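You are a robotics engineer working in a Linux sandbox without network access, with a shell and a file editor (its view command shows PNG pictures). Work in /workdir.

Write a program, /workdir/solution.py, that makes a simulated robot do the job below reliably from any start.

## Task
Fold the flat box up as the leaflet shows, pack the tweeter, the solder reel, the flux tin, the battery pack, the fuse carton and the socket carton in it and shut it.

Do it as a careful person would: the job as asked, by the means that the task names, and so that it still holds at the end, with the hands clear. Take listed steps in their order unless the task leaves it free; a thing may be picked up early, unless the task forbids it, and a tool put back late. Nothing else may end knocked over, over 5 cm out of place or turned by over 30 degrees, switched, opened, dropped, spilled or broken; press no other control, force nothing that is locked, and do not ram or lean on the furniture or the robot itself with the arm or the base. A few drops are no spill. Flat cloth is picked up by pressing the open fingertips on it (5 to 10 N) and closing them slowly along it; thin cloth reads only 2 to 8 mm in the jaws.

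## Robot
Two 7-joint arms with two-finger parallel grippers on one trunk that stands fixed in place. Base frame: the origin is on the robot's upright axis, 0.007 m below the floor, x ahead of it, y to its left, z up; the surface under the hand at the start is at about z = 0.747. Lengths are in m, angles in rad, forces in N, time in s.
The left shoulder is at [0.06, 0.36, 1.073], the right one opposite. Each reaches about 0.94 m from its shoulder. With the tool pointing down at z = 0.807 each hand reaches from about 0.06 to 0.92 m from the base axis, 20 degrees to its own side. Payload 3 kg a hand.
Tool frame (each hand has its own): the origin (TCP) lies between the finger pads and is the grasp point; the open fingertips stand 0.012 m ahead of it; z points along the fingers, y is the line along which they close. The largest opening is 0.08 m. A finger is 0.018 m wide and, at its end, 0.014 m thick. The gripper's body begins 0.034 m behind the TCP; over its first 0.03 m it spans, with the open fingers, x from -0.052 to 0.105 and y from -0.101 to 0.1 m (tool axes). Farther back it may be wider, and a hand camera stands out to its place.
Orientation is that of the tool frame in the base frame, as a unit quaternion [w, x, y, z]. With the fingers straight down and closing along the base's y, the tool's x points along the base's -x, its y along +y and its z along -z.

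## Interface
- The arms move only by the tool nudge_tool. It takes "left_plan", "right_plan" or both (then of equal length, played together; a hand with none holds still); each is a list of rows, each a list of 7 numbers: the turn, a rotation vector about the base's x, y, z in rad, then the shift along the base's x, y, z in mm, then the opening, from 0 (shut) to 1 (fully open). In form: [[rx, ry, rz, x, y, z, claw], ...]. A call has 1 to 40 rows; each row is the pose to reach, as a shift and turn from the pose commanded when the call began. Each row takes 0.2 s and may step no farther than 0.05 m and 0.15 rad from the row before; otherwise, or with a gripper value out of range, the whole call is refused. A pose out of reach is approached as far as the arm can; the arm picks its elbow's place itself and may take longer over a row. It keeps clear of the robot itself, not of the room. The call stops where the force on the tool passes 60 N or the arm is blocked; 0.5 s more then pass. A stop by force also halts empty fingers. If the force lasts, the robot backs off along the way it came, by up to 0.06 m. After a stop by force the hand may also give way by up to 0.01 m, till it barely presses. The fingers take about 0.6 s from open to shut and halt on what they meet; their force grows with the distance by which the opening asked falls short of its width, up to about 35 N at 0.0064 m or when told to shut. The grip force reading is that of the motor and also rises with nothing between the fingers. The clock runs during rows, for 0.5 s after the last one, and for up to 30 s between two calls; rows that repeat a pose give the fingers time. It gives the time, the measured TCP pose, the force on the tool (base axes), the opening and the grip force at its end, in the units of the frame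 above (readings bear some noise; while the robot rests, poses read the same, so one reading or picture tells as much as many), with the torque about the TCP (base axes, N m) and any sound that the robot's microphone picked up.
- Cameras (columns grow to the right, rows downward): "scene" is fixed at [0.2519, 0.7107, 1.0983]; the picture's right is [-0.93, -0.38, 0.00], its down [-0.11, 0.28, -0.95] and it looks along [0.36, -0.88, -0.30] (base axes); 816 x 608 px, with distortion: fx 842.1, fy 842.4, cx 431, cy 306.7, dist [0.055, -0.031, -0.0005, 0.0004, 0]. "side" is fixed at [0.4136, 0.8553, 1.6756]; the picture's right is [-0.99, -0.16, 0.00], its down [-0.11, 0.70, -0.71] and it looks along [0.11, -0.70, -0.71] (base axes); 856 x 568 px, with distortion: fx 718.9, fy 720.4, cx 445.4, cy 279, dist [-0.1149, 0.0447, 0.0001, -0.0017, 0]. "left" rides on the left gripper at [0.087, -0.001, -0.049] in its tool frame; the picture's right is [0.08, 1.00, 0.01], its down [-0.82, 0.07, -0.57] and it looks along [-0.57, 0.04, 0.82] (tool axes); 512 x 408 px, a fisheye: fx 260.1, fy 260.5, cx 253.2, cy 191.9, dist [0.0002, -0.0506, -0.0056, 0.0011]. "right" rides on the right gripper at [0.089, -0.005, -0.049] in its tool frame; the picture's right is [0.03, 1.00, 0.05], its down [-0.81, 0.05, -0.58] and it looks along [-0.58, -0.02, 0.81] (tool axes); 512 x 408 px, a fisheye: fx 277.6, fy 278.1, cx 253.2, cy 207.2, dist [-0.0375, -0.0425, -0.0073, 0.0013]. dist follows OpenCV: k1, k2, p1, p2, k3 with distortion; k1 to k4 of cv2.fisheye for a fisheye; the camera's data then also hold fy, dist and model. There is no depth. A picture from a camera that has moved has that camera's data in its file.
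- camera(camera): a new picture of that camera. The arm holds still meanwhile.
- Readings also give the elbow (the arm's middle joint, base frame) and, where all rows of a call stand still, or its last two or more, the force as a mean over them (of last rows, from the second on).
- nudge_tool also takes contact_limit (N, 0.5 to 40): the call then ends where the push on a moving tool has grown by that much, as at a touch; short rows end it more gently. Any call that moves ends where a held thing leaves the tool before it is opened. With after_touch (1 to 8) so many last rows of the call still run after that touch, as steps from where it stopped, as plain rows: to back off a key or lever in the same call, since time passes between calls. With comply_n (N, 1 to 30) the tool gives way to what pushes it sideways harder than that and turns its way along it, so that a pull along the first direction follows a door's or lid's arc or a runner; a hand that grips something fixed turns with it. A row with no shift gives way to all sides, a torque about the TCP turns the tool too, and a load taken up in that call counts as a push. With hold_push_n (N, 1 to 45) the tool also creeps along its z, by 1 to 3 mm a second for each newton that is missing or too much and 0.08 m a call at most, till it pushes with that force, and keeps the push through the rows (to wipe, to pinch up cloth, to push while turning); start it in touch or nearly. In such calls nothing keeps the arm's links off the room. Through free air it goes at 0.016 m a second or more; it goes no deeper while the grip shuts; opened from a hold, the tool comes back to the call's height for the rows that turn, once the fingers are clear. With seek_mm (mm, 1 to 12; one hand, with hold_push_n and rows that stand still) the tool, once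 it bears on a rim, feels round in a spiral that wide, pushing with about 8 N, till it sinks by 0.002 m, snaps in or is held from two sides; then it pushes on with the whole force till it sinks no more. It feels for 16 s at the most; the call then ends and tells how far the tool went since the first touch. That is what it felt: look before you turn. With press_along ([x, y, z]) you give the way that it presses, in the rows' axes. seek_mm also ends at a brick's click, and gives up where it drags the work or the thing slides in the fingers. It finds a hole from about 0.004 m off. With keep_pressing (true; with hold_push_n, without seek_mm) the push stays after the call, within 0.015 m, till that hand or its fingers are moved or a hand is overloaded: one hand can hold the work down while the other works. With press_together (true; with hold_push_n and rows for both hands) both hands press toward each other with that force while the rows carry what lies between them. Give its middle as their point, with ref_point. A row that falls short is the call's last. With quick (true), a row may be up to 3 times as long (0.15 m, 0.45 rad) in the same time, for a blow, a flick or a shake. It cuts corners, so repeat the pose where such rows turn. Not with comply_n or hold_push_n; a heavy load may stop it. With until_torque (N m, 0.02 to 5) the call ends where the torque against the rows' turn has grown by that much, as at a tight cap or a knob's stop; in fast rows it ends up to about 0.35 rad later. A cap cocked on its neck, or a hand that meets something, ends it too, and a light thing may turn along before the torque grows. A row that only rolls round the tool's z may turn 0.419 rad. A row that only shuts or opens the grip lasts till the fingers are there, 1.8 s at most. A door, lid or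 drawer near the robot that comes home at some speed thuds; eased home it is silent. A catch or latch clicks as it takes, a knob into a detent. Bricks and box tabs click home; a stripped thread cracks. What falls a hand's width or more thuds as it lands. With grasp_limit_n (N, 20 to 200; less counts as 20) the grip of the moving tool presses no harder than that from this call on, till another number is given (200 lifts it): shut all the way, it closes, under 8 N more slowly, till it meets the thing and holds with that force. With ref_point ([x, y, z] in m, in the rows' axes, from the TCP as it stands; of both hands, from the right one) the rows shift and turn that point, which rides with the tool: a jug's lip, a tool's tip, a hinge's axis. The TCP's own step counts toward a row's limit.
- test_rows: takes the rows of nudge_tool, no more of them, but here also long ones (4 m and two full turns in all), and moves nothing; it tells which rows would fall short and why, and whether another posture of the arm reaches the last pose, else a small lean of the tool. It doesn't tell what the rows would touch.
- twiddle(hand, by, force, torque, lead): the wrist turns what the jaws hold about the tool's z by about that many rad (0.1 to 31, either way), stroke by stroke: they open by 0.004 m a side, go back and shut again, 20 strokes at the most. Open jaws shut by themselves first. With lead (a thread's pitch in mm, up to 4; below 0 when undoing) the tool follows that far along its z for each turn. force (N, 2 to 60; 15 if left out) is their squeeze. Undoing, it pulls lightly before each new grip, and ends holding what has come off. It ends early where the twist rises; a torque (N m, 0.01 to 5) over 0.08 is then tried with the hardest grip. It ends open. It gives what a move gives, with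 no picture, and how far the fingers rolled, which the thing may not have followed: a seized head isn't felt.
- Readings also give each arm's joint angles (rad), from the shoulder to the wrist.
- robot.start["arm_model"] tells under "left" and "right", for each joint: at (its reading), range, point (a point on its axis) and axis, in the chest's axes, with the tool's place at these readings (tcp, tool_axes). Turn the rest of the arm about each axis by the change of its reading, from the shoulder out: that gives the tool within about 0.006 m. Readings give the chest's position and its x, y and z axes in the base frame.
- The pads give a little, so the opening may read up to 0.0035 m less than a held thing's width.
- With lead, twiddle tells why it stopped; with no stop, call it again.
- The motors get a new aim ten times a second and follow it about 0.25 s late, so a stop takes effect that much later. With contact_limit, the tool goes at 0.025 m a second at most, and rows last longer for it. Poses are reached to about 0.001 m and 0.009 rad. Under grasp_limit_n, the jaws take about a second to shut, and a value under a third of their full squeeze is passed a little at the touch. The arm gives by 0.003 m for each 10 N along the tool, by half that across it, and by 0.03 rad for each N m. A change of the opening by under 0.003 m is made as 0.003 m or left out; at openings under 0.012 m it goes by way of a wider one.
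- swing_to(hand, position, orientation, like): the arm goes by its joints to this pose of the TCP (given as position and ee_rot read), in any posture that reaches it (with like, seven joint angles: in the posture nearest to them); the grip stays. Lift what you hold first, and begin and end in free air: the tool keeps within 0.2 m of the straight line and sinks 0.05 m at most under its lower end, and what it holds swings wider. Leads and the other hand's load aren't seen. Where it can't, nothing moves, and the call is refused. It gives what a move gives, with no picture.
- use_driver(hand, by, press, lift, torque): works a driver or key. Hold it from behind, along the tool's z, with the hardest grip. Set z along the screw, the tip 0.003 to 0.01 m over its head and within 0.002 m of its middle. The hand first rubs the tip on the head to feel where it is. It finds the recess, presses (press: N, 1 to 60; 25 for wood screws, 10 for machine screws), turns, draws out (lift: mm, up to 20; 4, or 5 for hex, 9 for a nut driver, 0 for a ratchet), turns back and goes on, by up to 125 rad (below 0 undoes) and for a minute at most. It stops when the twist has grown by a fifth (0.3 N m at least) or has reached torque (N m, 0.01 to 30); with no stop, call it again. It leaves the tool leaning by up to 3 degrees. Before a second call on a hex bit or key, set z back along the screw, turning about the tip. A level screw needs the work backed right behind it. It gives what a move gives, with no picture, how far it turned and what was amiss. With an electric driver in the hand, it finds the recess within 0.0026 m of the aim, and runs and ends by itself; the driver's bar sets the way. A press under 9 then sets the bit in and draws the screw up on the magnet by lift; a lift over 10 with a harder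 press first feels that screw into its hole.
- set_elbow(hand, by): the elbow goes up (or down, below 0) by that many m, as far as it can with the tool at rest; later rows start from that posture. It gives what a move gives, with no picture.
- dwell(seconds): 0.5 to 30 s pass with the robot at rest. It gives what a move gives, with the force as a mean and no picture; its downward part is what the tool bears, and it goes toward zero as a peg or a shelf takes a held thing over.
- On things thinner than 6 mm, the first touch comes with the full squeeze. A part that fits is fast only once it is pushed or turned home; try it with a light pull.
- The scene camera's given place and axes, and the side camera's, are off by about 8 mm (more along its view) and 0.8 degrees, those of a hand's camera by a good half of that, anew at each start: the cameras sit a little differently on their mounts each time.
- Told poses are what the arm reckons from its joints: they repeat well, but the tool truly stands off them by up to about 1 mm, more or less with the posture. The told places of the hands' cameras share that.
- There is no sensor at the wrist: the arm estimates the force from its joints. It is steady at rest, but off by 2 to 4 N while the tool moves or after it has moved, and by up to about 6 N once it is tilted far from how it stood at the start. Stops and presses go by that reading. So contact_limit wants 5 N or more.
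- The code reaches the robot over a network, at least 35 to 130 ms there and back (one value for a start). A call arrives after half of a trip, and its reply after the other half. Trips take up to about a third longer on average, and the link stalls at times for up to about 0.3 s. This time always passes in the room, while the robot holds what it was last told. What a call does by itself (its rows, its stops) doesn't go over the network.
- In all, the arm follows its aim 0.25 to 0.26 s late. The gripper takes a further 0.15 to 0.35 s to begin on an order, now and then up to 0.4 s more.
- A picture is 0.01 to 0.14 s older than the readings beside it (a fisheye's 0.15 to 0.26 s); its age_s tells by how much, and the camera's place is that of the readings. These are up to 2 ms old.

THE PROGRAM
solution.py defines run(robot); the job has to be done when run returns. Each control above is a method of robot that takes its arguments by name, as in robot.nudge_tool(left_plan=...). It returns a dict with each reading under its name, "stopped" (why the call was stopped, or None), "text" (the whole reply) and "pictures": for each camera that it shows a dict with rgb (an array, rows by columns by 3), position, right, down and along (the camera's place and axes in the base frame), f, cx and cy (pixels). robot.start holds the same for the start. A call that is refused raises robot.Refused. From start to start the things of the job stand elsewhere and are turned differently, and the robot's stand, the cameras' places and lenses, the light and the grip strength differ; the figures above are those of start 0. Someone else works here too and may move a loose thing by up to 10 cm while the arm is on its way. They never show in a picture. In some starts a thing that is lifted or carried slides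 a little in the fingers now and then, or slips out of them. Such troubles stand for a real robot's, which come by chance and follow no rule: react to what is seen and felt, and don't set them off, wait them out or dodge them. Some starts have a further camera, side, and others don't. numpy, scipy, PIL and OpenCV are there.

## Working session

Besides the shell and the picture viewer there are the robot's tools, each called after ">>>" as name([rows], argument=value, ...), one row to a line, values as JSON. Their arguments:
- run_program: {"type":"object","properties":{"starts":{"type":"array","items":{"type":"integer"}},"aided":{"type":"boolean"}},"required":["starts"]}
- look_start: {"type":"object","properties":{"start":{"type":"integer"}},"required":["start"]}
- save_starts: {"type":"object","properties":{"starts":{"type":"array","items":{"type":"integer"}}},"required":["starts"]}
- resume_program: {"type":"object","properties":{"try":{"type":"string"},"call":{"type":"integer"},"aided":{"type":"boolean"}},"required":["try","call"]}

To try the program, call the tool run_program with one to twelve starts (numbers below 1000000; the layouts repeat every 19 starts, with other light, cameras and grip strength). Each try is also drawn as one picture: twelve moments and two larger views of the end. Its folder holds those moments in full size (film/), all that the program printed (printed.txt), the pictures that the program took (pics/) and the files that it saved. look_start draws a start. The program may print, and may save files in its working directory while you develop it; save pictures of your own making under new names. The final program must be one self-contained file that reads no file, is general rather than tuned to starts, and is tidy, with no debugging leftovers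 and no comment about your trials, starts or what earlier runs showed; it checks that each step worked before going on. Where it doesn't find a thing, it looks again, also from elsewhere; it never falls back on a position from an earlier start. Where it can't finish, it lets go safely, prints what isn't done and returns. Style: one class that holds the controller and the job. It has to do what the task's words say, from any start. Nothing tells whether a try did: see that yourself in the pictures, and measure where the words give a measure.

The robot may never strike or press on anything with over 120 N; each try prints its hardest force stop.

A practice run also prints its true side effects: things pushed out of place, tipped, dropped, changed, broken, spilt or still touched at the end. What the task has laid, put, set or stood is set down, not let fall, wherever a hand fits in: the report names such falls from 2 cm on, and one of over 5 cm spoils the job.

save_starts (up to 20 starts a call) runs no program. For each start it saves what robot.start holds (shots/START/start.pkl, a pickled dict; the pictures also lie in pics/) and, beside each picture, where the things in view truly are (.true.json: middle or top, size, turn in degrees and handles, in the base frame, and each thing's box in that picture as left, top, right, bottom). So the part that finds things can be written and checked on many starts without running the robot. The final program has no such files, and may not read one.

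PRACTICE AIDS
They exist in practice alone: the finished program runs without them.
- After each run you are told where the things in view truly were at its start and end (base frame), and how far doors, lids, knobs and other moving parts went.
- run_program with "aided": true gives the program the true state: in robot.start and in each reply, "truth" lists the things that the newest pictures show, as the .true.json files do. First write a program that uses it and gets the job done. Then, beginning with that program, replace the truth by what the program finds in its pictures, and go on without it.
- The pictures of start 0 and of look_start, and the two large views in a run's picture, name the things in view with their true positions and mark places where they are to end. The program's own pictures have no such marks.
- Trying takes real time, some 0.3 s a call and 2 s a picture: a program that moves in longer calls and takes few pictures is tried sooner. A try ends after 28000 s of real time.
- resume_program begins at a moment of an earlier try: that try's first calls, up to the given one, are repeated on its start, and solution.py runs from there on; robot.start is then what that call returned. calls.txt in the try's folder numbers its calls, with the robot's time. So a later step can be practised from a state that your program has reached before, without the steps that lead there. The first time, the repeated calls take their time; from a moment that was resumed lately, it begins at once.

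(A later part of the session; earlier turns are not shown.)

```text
truly, parts that move: flat box inner wall turns from 90 (shut) to 0 (open) degrees: 0 at the start, 0 to 109.8 on the way, 91.2 at the end; flat box wall top turns from 90 (shut) to 0 (open) degrees: -0 at the start, -0 to 99.1 on the way, 87.8 at the end; flat box front wall turns from 90 (shut) to 0 (open) degrees: -0 at the start, -0.1 to 93.8 on the way, 89.3 at the end; flat box right front ear turns from 90 (shut) to 0 (open) degrees: -0 at the start, -22.7 to 138.3 on the way, 89.6 at the end; flat box lid flap turns from 90 (shut) to 0 (open) degrees: 0 at the start, 0 to 122.7 on the way, 86.4 at the end; flat box left front ear turns from 90 (shut) to 0 (open) degrees: -0 at the start, -17.2 to 137.9 on the way, 89.6 at the end; flat box right side turns from 90 (shut) to 0 (open) degrees: 0 at the start, 0 to 146 on the way, 89.2 at the end; flat box lid turns from 90 (shut) to 0 (open) degrees: -0 at the start, -0.1 to 93.1 on the way, 93.1 at the end
The box is folded, packed and shut.

start 47503: the program ran to its end; ended at 3015 s after 1655 calls; force stops 1, the hardest at 60 N; side effects: none; picture: runs/172_start47503/film.png
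truly, at the start (base frame, m): flat box middle [0.514, 0.082, 0.746], turned 175.0 degrees; tweeter middle [0.592, 0.393, 0.756], turned -35.0 degrees; flat box inside top [0.514, 0.08, 0.748], turned 175.0 degrees; solder reel middle [0.49, 0.442, 0.755], turned 116.0 degrees; flux tin middle [0.684, -0.208, 0.753], turned 71.0 degrees; battery pack middle [0.442, 0.356, 0.753], turned 163.0 degrees; fuse carton middle [0.537, -0.282, 0.754], turned 49.0 degrees; socket carton middle [0.517, -0.361, 0.755], turned 120.0 degrees; flat box left lid wing middle [0.605, -0.133, 0.746], turned to 0.0 degrees (shut 90.0, open 0.0); flat box inner wall middle [0.528, 0.237, 0.746], turned to 0.0 degrees (shut 90.0, open 0.0); flat box right front ear middle [0.405, 0.199, 0.746], turned to -0.0 degrees (shut 90.0, open 0.0); flat box wall top middle [0.526, 0.211, 0.746], turned to -0.0 degrees (shut 90.0, open 0.0); flat box lid flap middle [0.488, -0.215, 0.746], turned to 0.0 degrees (shut 90.0, open 0.0); flat box lid middle [0.496, -0.121, 0.746], turned to 0.0 degrees (shut 90.0, open 0.0); flat box front wall middle [0.524, 0.186, 0.746], turned to -0.0 degrees (shut 90.0, open 0.0); flat box left back ear middle [0.624, -0.032, 0.746], turned to 0.0 degrees (shut 90.0, open 0.0)
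truly, at the end (base frame, m): flat box middle [0.542, 0.054, 0.746], turned -177.0 degrees; tweeter middle [0.544, 0.015, 0.759], turned -52.0 degrees; flat box inside top [0.542, 0.052, 0.748], turned -177.0 degrees; solder reel middle [0.59, 0.02, 0.758], turned 74.0 degrees; flux tin middle [0.495, 0.013, 0.756], turned 97.0 degrees; battery pack middle [0.536, 0.08, 0.756], turned -175.0 degrees; fuse carton middle [0.481, 0.076, 0.757], turned 4.0 degrees; socket carton middle [0.597, 0.083, 0.758], turned -177.0 degrees; flat box lid middle [0.543, 0.047, 0.792], turned to 92.4 degrees (shut 90.0, open 0.0); flat box wall top middle [0.538, 0.133, 0.792], turned to 86.5 degrees (shut 90.0, open 0.0); flat box lid flap middle [0.538, 0.124, 0.774], turned to 87.0 degrees (shut 90.0, open 0.0); flat box inner wall middle [0.538, 0.129, 0.77], turned to 92.6 degrees (shut 90.0, open 0.0); flat box front wall middle [0.538, 0.136, 0.769], turned to 89.3 degrees (shut 90.0, open 0.0); flat box left lid wing middle [0.635, 0.056, 0.775], turned to 87.4 degrees (shut 90.0, open 0.0); flat box right lid wing middle [0.45, 0.045, 0.775], turned to 87.4 degrees (shut 90.0, open 0.0); flat box left front ear middle [0.606, 0.136, 0.769], turned to 89.6 degrees (shut 90.0, open 0.0)
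truly, parts that move: flat box left lid wing turns from 90 (shut) to 0 (open) degrees: 0 at the start, 0 to 103.4 on the way, 87.4 at the end; flat box inner wall turns from 90 (shut) to 0 (open) degrees: 0 at the start, 0 to 109.8 on the way, 92.6 at the end; flat box right front ear turns from 90 (shut) to 0 (open) degrees: -0 at the start, -20.2 to 138.8 on the way, 89.6 at the end; flat box wall top turns from 90 (shut) to 0 (open) degrees: -0 at the start, -0 to 97.7 on the way, 86.5 at the end; flat box lid flap turns from 90 (shut) to 0 (open) degrees: 0 at the start, 0 to 122.1 on the way, 87 at the end; flat box lid turns from 90 (shut) to 0 (open) degrees: 0 at the start, -0.1 to 92.4 on the way, 92.4 at the end; flat box front wall turns from 90 (shut) to 0 (open) degrees: -0 at the start, -0 to 94 on the way, 89.3 at the end; flat box left back ear turns from 90 (shut) to 0 (open) degrees: 0 at the start, -18.4 to 158.5 on the way, 90 at the end
Setback in folding the near side: stopped in row 16 (right hand): the force on the tool passed its limit at 60 N (the readings are from after the stop); the commanded pose is now the measured one
Carrying the battery pack: stopped in row 6 (left hand): the force on the tool changed by as much as was asked; the commanded pose now lies on the row's line, as far along as the tool got
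The box is folded, packed and shut.

start 47509: the program ran to its end; ended at 1748 s after 1038 calls; force stops 0; side effects: none; picture: runs/172_start47509/film.png
truly, at the start (base frame, m): flat box middle [0.527, 0.016, 0.74], turned -160.0 degrees; tweeter middle [0.582, 0.394, 0.749], turned 91.0 degrees; flat box inside top [0.528, 0.015, 0.741], turned -160.0 degrees; solder reel middle [0.446, 0.218, 0.747], turned -84.0 degrees; flux tin middle [0.429, -0.255, 0.748], turned -14.0 degrees; battery pack middle [0.397, 0.442, 0.746], turned -158.0 degrees; fuse carton middle [0.635, -0.397, 0.747], turned -1.0 degrees; socket carton middle [0.514, -0.426, 0.747], turned 159.0 degrees; flat box lid flap middle [0.628, -0.264, 0.74], turned to 0.0 degrees (shut 90.0, open 0.0); flat box inner wall middle [0.474, 0.163, 0.74], turned to 0.0 degrees (shut 90.0, open 0.0); flat box wall top middle [0.483, 0.139, 0.74], turned to -0.0 degrees (shut 90.0, open 0.0); flat box front wall middle [0.492, 0.114, 0.74], turned to -0.0 degrees (shut 90.0, open 0.0); flat box lid middle [0.596, -0.175, 0.74], turned to 0.0 degrees (shut 90.0, open 0.0); flat box left front ear middle [0.603, 0.157, 0.74], turned to -0.0 degrees (shut 90.0, open 0.0); flat box right lid wing middle [0.494, -0.215, 0.74], turned to 0.0 degrees (shut 90.0, open 0.0); flat box left lid wing middle [0.7, -0.141, 0.74], turned to 0.0 degrees (shut 90.0, open 0.0)
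truly, at the end (base frame, m): flat box middle [0.483, 0.05, 0.74], turned 176.0 degrees; tweeter middle [0.483, 0.012, 0.752], turned 86.0 degrees; flat box inside top [0.483, 0.048, 0.741], turned 176.0 degrees; solder reel middle [0.53, 0.009, 0.75], turned -99.0 degrees; flux tin middle [0.431, 0.015, 0.751], turned 0.0 degrees; battery pack middle [0.483, 0.074, 0.749], turned 176.0 degrees; fuse carton middle [0.427, 0.078, 0.75], turned -5.0 degrees; socket carton middle [0.516, -0.428, 0.747], turned 160.0 degrees; flat box lid flap middle [0.461, -0.231, 0.785], turned to 68.0 degrees (shut 90.0, open 0.0); flat box wall top middle [0.489, 0.128, 0.785], turned to 88.4 degrees (shut 90.0, open 0.0); flat box left lid wing middle [0.569, -0.16, 0.77], turned to 56.3 degrees (shut 90.0, open 0.0); flat box front wall middle [0.489, 0.131, 0.762], turned to 89.3 degrees (shut 90.0, open 0.0); flat box inner wall middle [0.489, 0.124, 0.763], turned to 90.7 degrees (shut 90.0, open 0.0); flat box lid middle [0.467, -0.152, 0.755], turned to 3.7 degrees (shut 90.0, open 0.0); flat box right front ear middle [0.421, 0.133, 0.763], turned to 89.6 degrees (shut 90.0, open 0.0); flat box left front ear middle [0.557, 0.123, 0.763], turned to 89.6 degrees (shut 90.0, open 0.0)
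truly, parts that move: flat box lid flap turns from 90 (shut) to 0 (open) degrees: 0 at the start, 0 to 121.4 on the way, 68 at the end; flat box inner wall turns from 90 (shut) to 0 (open) degrees: 0 at the start, 0 to 111.7 on the way, 90.7 at the end; flat box wall top turns from 90 (shut) to 0 (open) degrees: -0 at the start, -0 to 98.9 on the way, 88.4 at the end; flat box front wall turns from 90 (shut) to 0 (open) degrees: -0 at the start, -0 to 93.3 on the way, 89.3 at the end; flat box lid turns from 90 (shut) to 0 (open) degrees: 0 at the start, -0.3 to 10.4 on the way, 3.7 at the end; flat box left front ear turns from 90 (shut) to 0 (open) degrees: -0 at the start, -17.2 to 138.5 on the way, 89.6 at the end; flat box right lid wing turns from 90 (shut) to 0 (open) degrees: 0 at the start, 0 to 103.4 on the way, 54 at the end; flat box left lid wing turns from 90 (shut) to 0 (open) degrees: 0 at the start, 0 to 107.3 on the way, 56.3 at the end
Carrying the socket carton: stopped in row 6 (right hand): the force on the tool changed by as much as was asked; the commanded pose now lies on the row's line, as far along as the tool got
Carrying the socket carton: stopped in row 6 (right hand): the force on the tool changed by as much as was asked; the commanded pose now lies on the row's line, as far along as the tool got
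Setback in packing the socket carton: out of reach
Setback in packing the socket carton: out of reach
Setback in packing the socket carton: out of reach
Setback in packing the socket carton: out of reach
Setback in packing the socket carton: out of reach
Setback in packing the socket carton: out of reach
Setback in packing the socket carton: out of reach
Setback in packing the socket carton: out of reach
Gave up packing the socket carton. Not done: packing the parts, moving the box back, shutting the lid

start 47512: the program ran to its end; ended at 4354 s after 2227 calls; force stops 0; side effects: none; picture: runs/172_start47512/film.png
truly, at the start (base frame, m): flat box middle [0.527, -0.051, 0.741], turned 174.0 degrees; tweeter middle [0.691, -0.343, 0.75], turned 4.0 degrees; flat box inside top [0.526, -0.052, 0.742], turned 174.0 degrees; solder reel middle [0.399, -0.419, 0.749], turned -60.0 degrees; flux tin middle [0.443, 0.271, 0.749], turned -109.0 degrees; battery pack middle [0.52, -0.442, 0.748], turned -2.0 degrees; fuse carton middle [0.712, 0.135, 0.748], turned 166.0 degrees; socket carton middle [0.501, 0.164, 0.749], turned -160.0 degrees; flat box front wall middle [0.538, 0.053, 0.741], turned to -0.0 degrees (shut 90.0, open 0.0); flat box right front ear middle [0.42, 0.068, 0.741], turned to -0.0 degrees (shut 90.0, open 0.0); flat box wall top middle [0.54, 0.079, 0.741], turned to -0.0 degrees (shut 90.0, open 0.0); flat box inner wall middle [0.543, 0.104, 0.741], turned to 0.0 degrees (shut 90.0, open 0.0); flat box right side middle [0.408, -0.038, 0.741], turned to 0.0 degrees (shut 90.0, open 0.0); flat box left front ear middle [0.656, 0.043, 0.741], turned to -0.0 degrees (shut 90.0, open 0.0); flat box lid middle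 [0.505, -0.253, 0.741], turned to 0.0 degrees (shut 90.0, open 0.0); flat box left side middle [0.645, -0.063, 0.741], turned to 0.0 degrees (shut 90.0, open 0.0)
truly, at the end (base frame, m): flat box middle [0.524, 0.056, 0.741], turned 180.0 degrees; tweeter middle [0.524, 0.017, 0.753], turned 5.0 degrees; flat box inside top [0.524, 0.054, 0.742], turned 180.0 degrees; solder reel middle [0.573, 0.021, 0.752], turned -86.0 degrees; flux tin middle [0.474, 0.018, 0.752], turned -68.0 degrees; battery pack middle [0.521, 0.081, 0.751], turned 0.0 degrees; fuse carton middle [0.466, 0.082, 0.751], turned -180.0 degrees; socket carton middle [0.583, 0.082, 0.752], turned 179.0 degrees; flat box lid middle [0.524, 0.049, 0.786], turned to 92.7 degrees (shut 90.0, open 0.0); flat box wall top middle [0.524, 0.135, 0.786], turned to 86.4 degrees (shut 90.0, open 0.0); flat box lid flap middle [0.524, 0.126, 0.768], turned to 86.8 degrees (shut 90.0, open 0.0); flat box inner wall middle [0.524, 0.131, 0.764], turned to 92.7 degrees (shut 90.0, open 0.0); flat box front wall middle [0.524, 0.138, 0.763], turned to 89.3 degrees (shut 90.0, open 0.0); flat box right lid wing middle [0.431, 0.052, 0.769], turned to 87.5 degrees (shut 90.0, open 0.0); flat box left lid wing middle [0.617, 0.051, 0.769], turned to 87.4 degrees (shut 90.0, open 0.0); flat box right front ear middle [0.456, 0.135, 0.764], turned to 89.6 degrees (shut 90.0, open 0.0)
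truly, parts that move: flat box front wall turns from 90 (shut) to 0 (open) degrees: -0 at the start, -0 to 93.8 on the way, 89.3 at the end; flat box right front ear turns from 90 (shut) to 0 (open) degrees: -0 at the start, -17.9 to 139.6 on the way, 89.6 at the end; flat box wall top turns from 90 (shut) to 0 (open) degrees: -0 at the start, -0 to 98.8 on the way, 86.4 at the end; flat box inner wall turns from 90 (shut) to 0 (open) degrees: 0 at the start, 0 to 109 on the way, 92.7 at the end; flat box right side turns from 90 (shut) to 0 (open) degrees: 0 at the start, 0 to 144.3 on the way, 89.2 at the end; flat box left front ear turns from 90 (shut) to 0 (open) degrees: -0 at the start, -18.5 to 138.6 on the way, 89.6 at the end; flat box lid turns from 90 (shut) to 0 (open) degrees: 0 at the start, 0 to 92.7 on the way, 92.7 at the end; flat box left side turns from 90 (shut) to 0 (open) degrees: 0 at the start, 0 to 144.5 on the way, 89.1 at the end
Setback in moving the fuse carton aside: the carton was missed
The box is folded, packed and shut.
```

```bash
cd /workdir && for s in 47505 47509 47504; do echo == $s; wc -l runs/172_start$s/calls.txt; ls runs/172_start$s; done; tail -n 60 runs/172_start47509/calls.txt | cut -c1-220
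```

```text
== 47505
1024 runs/172_start47505/calls.txt
calls.txt
film
film.png
pics
printed.txt
solution.py
== 47509
1038 runs/172_start47509/calls.txt
calls.txt
film
film.png
pics
printed.txt
solution.py
== 47504
4398 runs/172_start47504/calls.txt
calls.txt
film
film.png
pics
printed.txt
solution.py
979 1683.4 s nudge_tool
980 1684.8 s nudge_tool
981 1686.5 s nudge_tool
982 1688.7 s nudge_tool
983 1689.9 s nudge_tool
984 1691.8 s nudge_tool
985 1694.2 s nudge_tool
986 1695.6 s nudge_tool
987 1699.1 s nudge_tool
988 1701.7 s nudge_tool
989 1703.0 s swing_to
990 1703.9 s swing_to
991 1704.7 s swing_to
992 1705.5 s swing_to
993 1706.4 s nudge_tool
994 1707.8 s nudge_tool
995 1708.6 s swing_to
996 1709.4 s swing_to
997 1710.2 s swing_to
998 1711.0 s swing_to
999 1711.7 s nudge_tool
1000 1713.1 s nudge_tool
1001 1714.0 s swing_to
1002 1714.8 s swing_to
1003 1715.6 s swing_to
1004 1716.4 s swing_to
1005 1717.2 s nudge_tool
1006 1718.6 s nudge_tool
1007 1719.5 s swing_to
1008 1720.3 s swing_to
1009 1721.1 s swing_to
1010 1721.9 s swing_to
1011 1722.7 s nudge_tool
1012 1724.1 s nudge_tool
1013 1725.1 s swing_to
1014 1725.9 s swing_to
1015 1726.6 s swing_to
1016 1727.4 s swing_to
1017 1728.2 s nudge_tool
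1018 1729.6 s nudge_tool
1019 1730.6 s swing_to
1020 1731.4 s swing_to
1021 1732.2 s swing_to
1022 1733.0 s swing_to
1023 1733.8 s nudge_tool
1024 1735.3 s nudge_tool
1025 1736.3 s swing_to
1026 1737.1 s swing_to
1027 1737.8 s swing_to
1028 1738.7 s swing_to
1029 1739.4 s nudge_tool
1030 1740.8 s nudge_tool
1031 1741.9 s swing_to
1032 1742.7 s swing_to
1033 1743.5 s swing_to
1034 1744.2 s swing_to
1035 1745.6 s nudge_tool
1036 1746.5 s swing_to
1037 1747.2 s swing_to
1038 1748.0 s swing_to
```

```bash
cd /workdir && sed -n 1,420p dev/job.py
```

```text
from geo import *


# ---------------------------------------------------------------- poses of a hand
# A pose is (the place between the fingertips, the tool's axes, the opening).

TIP, WRIST = 12, 220  # from the fingertips to the TCP and to the wrist
FINGER = 13.5  # from a finger's pad to its back
NARROW, WIDE = 22, 80
SHOULDERS = {'left': np.array([60, 360, 0]), 'right': np.array([60, -360, 0])}
ELBOW_Y = {'left': 480, 'right': -340}

# sway and twist of a finger whose corners take turns to bite an edge and to raise it
WALK = [(0, 10), (10, 10), (10, 0), (10, -10), (-10, -10), (-10, 0), (-10, 10), (0, 10)]


def facing(heading, lean_x=0, lean_y=0):
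    """Tool axes with the fingers down: where the camera's side heads, and how the hand leans toward x and y."""
    return turn(Y, lean_x) @ turn(X, -lean_y) @ turn(Z, heading) @ np.diag([1.0, -1, -1])


def pose_to_base(frame, pose):
    tip, tool, gap = pose
    axes = axes_of(frame)
    return to_base(frame, tip), axes @ tool * [1, np.linalg.det(axes), 1], gap


def shifted(pose, by):
    return pose[0] + by, *pose[1:]


def raised(pose, by):
    return shifted(pose, by * Z)


def opened(pose, gap):
    return *pose[:2], gap


def turn_between(a, b):
    return Rotation.from_matrix(b[1] @ a[1].T).as_rotvec()


def blend(a, b, share):
    return a[0] + (b[0] - a[0]) * share, turn(turn_between(a, b), np.degrees(share)) @ a[1], a[2] + (b[2] - a[2]) * share


def tcp_of(pose):
    return pose[0] - TIP * pose[1][:, 2]


def elbow_drift(a, b):
    """How far the right elbow may swing out while its hand goes from one pose to another."""
    x, y, z = b[0] - a[0] - WRIST * (b[1] - a[1])[:, 2]
    return np.linalg.norm([.2 * x, .9 * min(y, 0), .4 * z]) + 35 * np.linalg.norm(turn_between(a, b))


def pusher(heading, through=(0, 0, 0), finger=1, usual_sway=0):
    """Poses that set one finger's back against the box, by its distance out from a point and its height."""
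    upright = facing(heading)
    along, inward = upright[:, 0], finger * upright[:, 1]

    def pose(out, z, gap=WIDE, lean=0, sway=usual_sway, twist=0):
        tool = turn(np.cross(along, inward), twist) @ turn(np.cross(Z, inward), lean) @ turn(np.cross(along, Z), sway) @ upright
        return through - out * inward + z * Z - finger * (FINGER + gap / 2) * tool[:, 1], tool, gap

    return pose


def on_face(crease, radius, angle):
    """Distance out and height of a point on the outer face of a panel that is folded by this angle."""
    return crease + radius * cosd(angle) + CARD / 2 * sind(angle), radius * sind(angle) + CARD / 2 * (1 - cosd(angle))


def on_lid(back, lid, along, inside):
    """y and z of a point that rides on the lid."""
    slope = back + lid
    return (81.5 + 45 * cosd(back) + along * cosd(slope) - inside * sind(slope),
            CARD / 2 + 45 * sind(back) + along * sind(slope) + inside * cosd(slope))


def on_front_wall(tilt=0):
    """A grip on the front wall that tilts the box over its front edge."""
    return -83 * Y + turn(X, tilt) @ [0, 5, 22], turn(X, tilt) @ facing(0), 0


def pushing(y, z, lean, x=0):
    """The fingertips push along y at this place, while the hand leans away."""
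    tool = facing(90 * np.sign(lean), 0, lean)
    return np.array([x, y, z]) + 9 * tool[:, 0], tool, WIDE


def at_lid_end(slope, length, depth):
    """A finger bears the lid's end at this slope. It must not drag downward, which would bend the lid and not the back wall."""
    lid, slant = np.interp(slope, (0, 60, 117), (0, 24, 35)), min(18, 90 - slope)
    y, z = on_lid(slope - lid, lid, length, -CARD / 2)
    return pushing(y - 3 - depth * sind(slant), max(z - depth * cosd(slant), 10), 18, -100)


def at_near_wing(out, back, lid):
    """A finger's back holds the near wing in."""
    tool = turn(Z, -20) @ facing(-90, np.interp(back + lid, (100, 150), (25, 16)))
    return np.array([out, *on_lid(back, lid, 122, 20)]) - max(back + lid - 95, 0) / 4 * Y - tool @ [9, FINGER + WIDE / 2, 0], tool, WIDE


def astride_far_wing(out, back, lid, along=122, lean=0):
    """One pad holds the far wing in, while the other fingertip bears on the lid."""
    rise, slant = min(90, 180 - back - lid), 15
    across = np.array([cosd(slant), sind(slant) * sind(rise), sind(slant) * cosd(rise)])
    down = unit(across * across[2] - Z)
    tool = turn(X, min(back + lid - 90, 0) - lean) @ np.column_stack([np.cross(across, down), across, down])
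    bearing = np.array([WIDE * cosd(slant) - out, *on_lid(back, lid, along, -CARD / 2)])
    return bearing + tool @ [9, -WIDE / 2, 0], tool, WIDE


def astride_back_wall(lid, y=83):
    """One fingertip backs the box at this place, while the other holds the lid down at this bend."""
    tool = facing(0, 0, 25)
    bearing = y + WIDE * tool[1, 1]
    return np.array([0, bearing, 48 + (81.5 - bearing) * cosd(lid) / sind(lid)]) - WIDE / 2 * tool[:, 1], tool, WIDE


def room(obstacles, pose):
    """How far the hand stays from the obstacles, which are given by points on their tops."""
    tip, tool, gap = pose
    near = obstacles[(apart(obstacles, tip) < 180) & (obstacles[:, 2] > tip[2] - .5)]
    points = (np.concatenate([np.minimum(near, [np.inf, np.inf, tip[2] + up]) for up in (15, 55, 130)]) - tip) @ tool
    points[:, 1] = abs(points[:, 1])
    blocks = [((-9, gap / 2, -46), (9, gap / 2 + FINGER, 0)), ((-10, gap / 2, -46), (10, gap / 2 + 28, -28)),
              ((-32, 0, -300), (32, 101, -46)), ((-55, 0, -300), (114, 35, -46))]
    beyond = np.array([np.maximum(low - points, points - high) for low, high in blocks])
    return np.min(np.linalg.norm(beyond.clip(0), axis=2) + beyond.max(2).clip(None, 0), initial=99)


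def straddles(edges, pose):
    """Whether the jaws would close on a panel that stands up to any of these points."""
    tip, tool, gap = pose
    x, y, _ = ((edges[edges[:, 2] > tip[2] + 12] - tip) * [1, 1, 0] @ tool).T
    return np.any((abs(x) < 9) & (abs(y) < (gap + FINGER) / 2))


def arm_points(model, joints):
    """Three points that ride on the tool, and the elbow, for these joint angles."""
    points = np.array(model['tcp']) + np.eye(3) / 5
    for k in range(6, -1, -1):
        pivot = np.array(model['point'][k])
        points = (np.array([*points, *[pivot] * (k == 3)]) - pivot) @ turn(model['axis'][k], np.degrees(joints[k] - model['at'][k])).T + pivot
    return 1000 * points


def from_shoulder(hand, points):
    """How far these points lie from a shoulder, seen from above, and the heading back to it."""
    x, y, _ = np.moveaxis(SHOULDERS[hand] - points[..., :3], -1, 0)
    return np.hypot(x, y), np.degrees(np.arctan2(y, x))


def rim_of(frame, size):
    """Points round the top of a part, which is a disc where its length and width agree."""
    ring = RING if size[0] == size[1] else RING / abs(RING).max(1, keepdims=True)
    return to_base(frame, (ring / 2 + Z) * size)


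# half width, least y and greatest y of the room that box and fingers need on the bench, and the hands above it
MOVING_ZONES = [(145, -180, 322), (15, -234, 376)]
FOLDING_ZONES = MOVING_ZONES + [(200, -50, 50), (190, 170, 270), (47, 300, 380)], [(272, -70, 70), (260, 150, 290), (60, -330, 470)]
SHUTTING_ZONES = [(150, -90, 330)], [(200, -150, 420)]
LID_ZONES, CARD_ZONES = [(116, 130, 290)], [(85, -80, 268)]  # what the open lid covers, and where a part lies on the card


def off_zones(zones, frame, points):
    """How far these points lie outside the zones."""
    x, y, _ = np.moveaxis(to_frame(frame, points), -1, 0)
    return np.min([np.hypot(np.maximum(abs(x) - half, 0), y - np.clip(y, low, high)) for half, low, high in zones], axis=0)


def within(zones, frame, points, margin):
    return off_zones(zones, frame, points) < margin


# the angles between which creases come to rest
UPRIGHT = dict.fromkeys(('side+', 'side-'), (68, 100))
LATCHED = dict.fromkeys(('front', 'top', 'inner', 'side+', 'side-', 'front ear+', 'front ear-'), (80, 100))
# how the lid may be found once it has been raised
LID_STATES = [{'back': back, 'lid': lid, 'flap': max(lid, 66), 'wing+': wing, 'wing-': wing}
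              for back, lid, wing in ((8, 45, 50), (40, 12, 55), (50, 60, 45), (84, 70, 87), (90, 90, 87))]

ATTEMPTS = 9
IN_REACH = np.array([600, 0, 740, 180.0])  # the middle of the region that is searched for the blank
TIGHT_BENCH = np.array([300, -500, 740, 180.0])  # till the bench is seen, the wall at its end is taken to be close
ROUGH_SIZE = np.array([56, 56, 23])  # holds any part, however it is turned
# where each part is to lie in the box, and the heading that keeps the fingers clear of the ears there
SLOTS = {'tweeter': (0, 42, 0), 'solder reel': (-50, 40, -35), 'flux tin': (50, 40, 35),
         'battery pack': (2, -22, 0), 'fuse carton': (58, -22, 0), 'socket carton': (-57, -22, 0)}


class Job:
    """Folds the box, packs it and shuts it. Lengths are in mm and angles in degrees.

    In the box's frame, y points to the lid and x to the robot. The fore hand is the one at the front wall,
    the aft hand the one at the lid. A step that goes wrong raises RuntimeError.
    """

    def __init__(self, robot):
        self.robot, self.reply, self.arms = robot, robot.start, robot.start['arm_model']
        self.aim = {hand: self.measured(hand) for hand in HANDS}
        self.clicks, self.dip, self.proud = 0, 0, np.inf
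        self.loose, self.regrips = tuple(PARTS), dict.fromkeys(PARTS, 0)
        self.made = self.hindered = False
        self.seats = {hand: np.zeros(6) for hand in HANDS}
        self.whites = {hand: np.ones(3) for hand in HANDS}
        self.fore, self.aft = HANDS
        self.box, self.bench = IN_REACH.copy(), TIGHT_BENCH
        self.station = self.wood = self.heights = None
        self.angles = dict.fromkeys(PANELS, 0.0)
        self.views, self.balked, self.outcomes, self.parts = [], [], [], {}
        self.vantages = cycle((0, 60, 120))

    # ------------------------------------------------------------ controller

    def measured(self, hand):
        w, *xyz = self.reply[hand + '_ee_rot']
        tool = Rotation.from_quat([*xyz, w]).as_matrix()
        return 1000 * np.array(self.reply[hand + '_position']) + TIP * tool[:, 2], tool, 1000 * self.reply[hand + '_finger_gap']

    def move(self, ways, step=40, **options):
        """Takes the hands, in time with each other, through their poses in the base frame; step is a row's length."""
        rows, last, self.views = [], self.aim, []
        for k in range(max(map(len, ways.values()))):
            goal = {hand: way[min(k, len(way) - 1)] for hand, way in ways.items()}
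            count = max(max(np.linalg.norm(goal[hand][0] - last[hand][0]) / step,
                            np.linalg.norm(turn_between(last[hand], goal[hand])) / .145) for hand in ways)
            rows += [{hand: blend(last[hand], goal[hand], share) for hand in ways}
                     for share in np.linspace(0, 1, int(count - 1e-6) + 2)[1:]]
            last = goal
        while rows:
            count = self.safe_count(rows[:40])
            part, rows = rows[:count], rows[count:]
            plans = {hand + '_plan': [np.r_[turn_between(self.aim[hand], row[hand]), tcp_of(row[hand]) - tcp_of(self.aim[hand]),
                                            np.clip(row[hand][2] / WIDE, 0, 1)].tolist() for row in part] for hand in ways}
            self.reply = self.robot.nudge_tool(**plans, **options)
            self.aim.update(part[-1])
            self.clicks += sum(line.count('click') for line in self.reply['text'].splitlines() if line.startswith('heard'))
            if self.reply['stopped'] or 'out of reach' in self.reply['text']:
                self.aim = {hand: opened(self.measured(hand), self.aim[hand][2]) for hand in HANDS}
                raise RuntimeError(self.reply['stopped'] or 'out of reach')

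    def work(self, ways, step=40, **options):
        """As move, with the poses in the box's frame."""
        self.move({hand: [pose_to_base(self.box, pose) for pose in way] for hand, way in ways.items()}, step, **options)

    def off_wall(self, elbow):
        return -to_frame(self.bench, elbow)[1]

    def elbow_room(self):
        return self.off_wall(1000 * np.array(self.reply['right_elbow']))

    def safe_count(self, rows):
        """How many of these rows can be played before the right elbow, which drifts as its hand moves, may near the wall."""
        drifts = np.maximum.accumulate([elbow_drift(self.aim['right'], row.get('right', self.aim['right'])) for row in rows])
        if drifts[-1] > max(self.elbow_room() - 140, 5) and self.elbow_room() < 175:
            self.tuck_elbow('right', .05)
        return max(1, np.sum(drifts <= max(self.elbow_room() - 140, 5)))

    def lower(self, poses):
        """Lowers the hands to their poses, feeling for anything in the way."""
        self.move({hand: [raised(pose, 28)] for hand, pose in poses.items()}, 11)
        self.move({hand: [pose] for hand, pose in poses.items()}, 5, contact_limit=12)

    def hover(self, poses):
        """Brings the hands over their poses, clear of the work."""
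        self.move({hand: [raised(pose, self.box[2] + 95 - pose[0][2])] for hand, pose in poses.items()})
        for hand in poses:
            self.tuck_elbow(hand)

    def come_down(self, poses):
        """Brings the hands from above to these poses in the box's frame."""
        poses = {hand: pose_to_base(self.box, pose) for hand, pose in poses.items()}
        self.hover(poses)
        self.hindered = True
        self.lower(poses)
        self.hindered = False

    def rise(self):
        """Lets go and lifts both hands straight up, clear of the work."""
        self.move({hand: [raised(opened(pose, min(self.measured(hand)[2] + 10, WIDE)), by)
                          for by in (0, 0, 0, max(self.box[2] + 110 - pose[0][2], 0))]
                   for hand, pose in self.aim.items()}, 12, grasp_limit_n=200)

    def part_hands(self, *shifts):
        """Frees what is clamped between the fore hand and the aft hand."""
        self.move({hand: [shifted(self.aim[hand], by)] for hand, by in zip((self.fore, self.aft), shifts)}, 8)

    def spread(self, hand):
        self.move({hand: [opened(self.aim[hand], WIDE)] * 6})

    def tuck_elbow(self, hand, tolerance=.3):
        """In free air, brings an elbow back to where it keeps off the other arm and the wall; in stages, lest the hand stray."""
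        def misfit(angles):
            *points, elbow = arm_points(self.arms[hand], angles)
            return np.r_[(points - held).ravel(), (angles - plain)[:5:2],
                         (elbow[1] - ELBOW_Y[hand]) / 100, min(self.off_wall(elbow) - 200, 0) / 30]

        joints = np.array(self.reply[hand + '_joint angles'])
        held, plain = arm_points(self.arms[hand], joints)[:3], np.array([.2, .4, .1, 2.2, 0, .6, joints[6]])
        goal = least_squares(misfit, plain, ftol=1e-3).x
        *xyz, w = Rotation.from_matrix(self.aim[hand][1]).as_quat().tolist()
        for like in np.linspace(joints, goal, int((abs(goal - joints).max() - tolerance) / .45 + 2))[1:]:
            self.reply = self.robot.swing_to(hand=hand, position=(tcp_of(self.aim[hand]) / 1000).tolist(),
                                             orientation=[w, *xyz], like=like.tolist())

    def load(self):
        """How hard the hands bear down."""
        return sum(self.reply[hand + '_contact_force'][2] for hand in HANDS)

    def wait(self, seconds):
        self.reply = self.robot.dwell(seconds=seconds)

    def achieve(self, task, step, *arguments):
        """Repeats a step, which looks before it acts, till it finds that nothing is left for it to do."""
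        for _ in range(ATTEMPTS):
            try:
                if step(*arguments):
                    return
            except (RuntimeError, ValueError, cv2.error, self.robot.Refused) as setback:
                print(f'Setback in {task}: {setback}')
                self.back_off()
        raise TimeoutError(task)

    def back_off(self):
        with suppress(RuntimeError, self.robot.Refused):
            self.rise()
        for hand in HANDS:
            with suppress(self.robot.Refused):
                self.tuck_elbow(hand)

    def look_from(self, poses):
        self.move({hand: [pose] * 3 for hand, pose in poses.items()})
        views = []
        for hand in poses:
            pose = self.measured(hand)
            picture = self.robot.camera(camera=hand)['pictures'][hand]
            views.append({**make_view(picture, tcp_of(pose), *pose[1:], self.seats[hand]), 'white': self.whites[hand]})
        for hand in poses:
            self.tuck_elbow(hand)
        return views

    # ------------------------------------------------------------ finding things

    def look_around(self, ahead=0):
        views = []
        for x, ys, z, heading, tilt in ((450, (400, -300), 1070, 0, 15), (600, (270, -270), 1050, 25, 20), (520, (170, -170), 1020, -65, 5)):
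            views += self.look_from({hand: (np.array([x + ahead, y, z]), turn(Z, np.sign(y) * heading) @ facing(180, tilt), WIDE)
                                     for hand, y in zip(HANDS, ys)})
        return views

    def gauge_height(self):
        """Feels for the blank's top with both hands."""
        heights = []
        poses = {self.fore: (np.array([0, -115, 14]), facing(0), 0), self.aft: (np.array([-60, 200, 14]), facing(0), 0)}
        self.come_down(poses)
        for depth in range(3, 34, 3):
            self.work({hand: [raised(pose, -depth)] for hand, pose in poses.items()})
            for hand in list(poses):
                if self.measured(hand)[0][2] > self.aim[hand][0][2] + 2.5:
                    heights.append(self.measured(hand)[0][2] - CARD)
                    del poses[hand]
            if not poses:
                self.box[2] = np.mean(heights)
                return self.rise()
        raise RuntimeError('the blank was not felt')

    def survey(self):
        """Finds the blank, which also serves to calibrate the cameras, charts the bench and finds the parts."""
        views = self.look_around(next(self.vantages))
        self.box = find_box(views[2:], IN_REACH, self.angles, (220, 300), np.arange(-90, 270, 6))
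        self.box = fit_box(views, self.box, self.angles, calibrate=True)[0]
        if agreement(views, self.box, self.angles) < .75:
            raise RuntimeError('the flat box was not found')
        self.fore, self.aft = HANDS if cosd(self.box[3]) < 0 else HANDS[::-1]
        self.gauge_height()
        self.box = fit_box(views, self.box, self.angles, calibrate=True, level=False, reaches=(6, 4, 3))[0]
        card = to_base(self.box, lattice(np.linspace(-80, 80, 9), np.linspace(-160, 260, 20), [CARD])[:, :, 0])
        for k, hand in enumerate(HANDS):
            self.whites[hand][:] = np.nanmedian([sample(view['rgb'], project(view, card)) for view in views[k::2]], axis=(0, 1, 2))
        self.wood, self.bench, self.heights = chart_bench(views, self.box)
        self.spot_parts(views)
        self.sight_all()
        self.station = self.work_place()
        return True

    def spot_parts(self, views, ruled_out=()):
        """Notes the rough places of the parts that are not known exactly."""
        free = (morph(self.heights >= TALL, cv2.MORPH_DILATE, 9) == 0) & (to_frame(self.bench, CELLS)[..., 0] < -10)
        free &= (CELLS[..., 0] < 960) & (abs(CELLS[..., 1]) < 620)
        for place in ruled_out:
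            free &= apart(CELLS, place) > 30
        for name, place in find_parts(views, self.wood, free, self.box[2]).items():
            if name not in self.parts or self.parts[name][1] is ROUGH_SIZE:
                self.parts[name] = np.r_[place, 180], ROUGH_SIZE

    def inspect(self):
        """Looks at the box from both ends; if it is not there, all over the bench."""
        self.views = self.views or self.look_from(
            {self.fore: pose_to_base(self.box, ((min(20, self.box[0] - 495), -140, 220), facing(-60), WIDE)),
             self.aft: pose_to_base(self.box, ((-45, 240, 240), facing(95), WIDE))})
        if not (self.locate(self.views, 0) or self.locate(self.views, 128)):
            self.locate(self.look_around(), 320)
            raise RuntimeError('the box is not where it was')

    def locate(self, views, span):
        """Updates the box's place, searching within this span, and how far the fold at hand has got."""
        shapes = [{**self.angles, **outcome} for outcome in [{}, *self.outcomes]]
        loose = sorted(set(['lid'] * bool(self.angles['lid'])).union(*self.outcomes))
        frames = [find_box(views, self.box, shape, (span, span), np.arange(-48, 49, 6)) if span else self.box for shape in shapes]
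        for _ in range(2):
            frame, angles = max((fit_box(views, *guess, loose) for guess in zip(frames, shapes)), key=lambda fit: support(views, *fit).sum())
            frames = [frame] * len(shapes)
        if agreement(views, frame, angles) > (.5 if span else .75):
            self.box, self.angles = frame, angles
            return True
```

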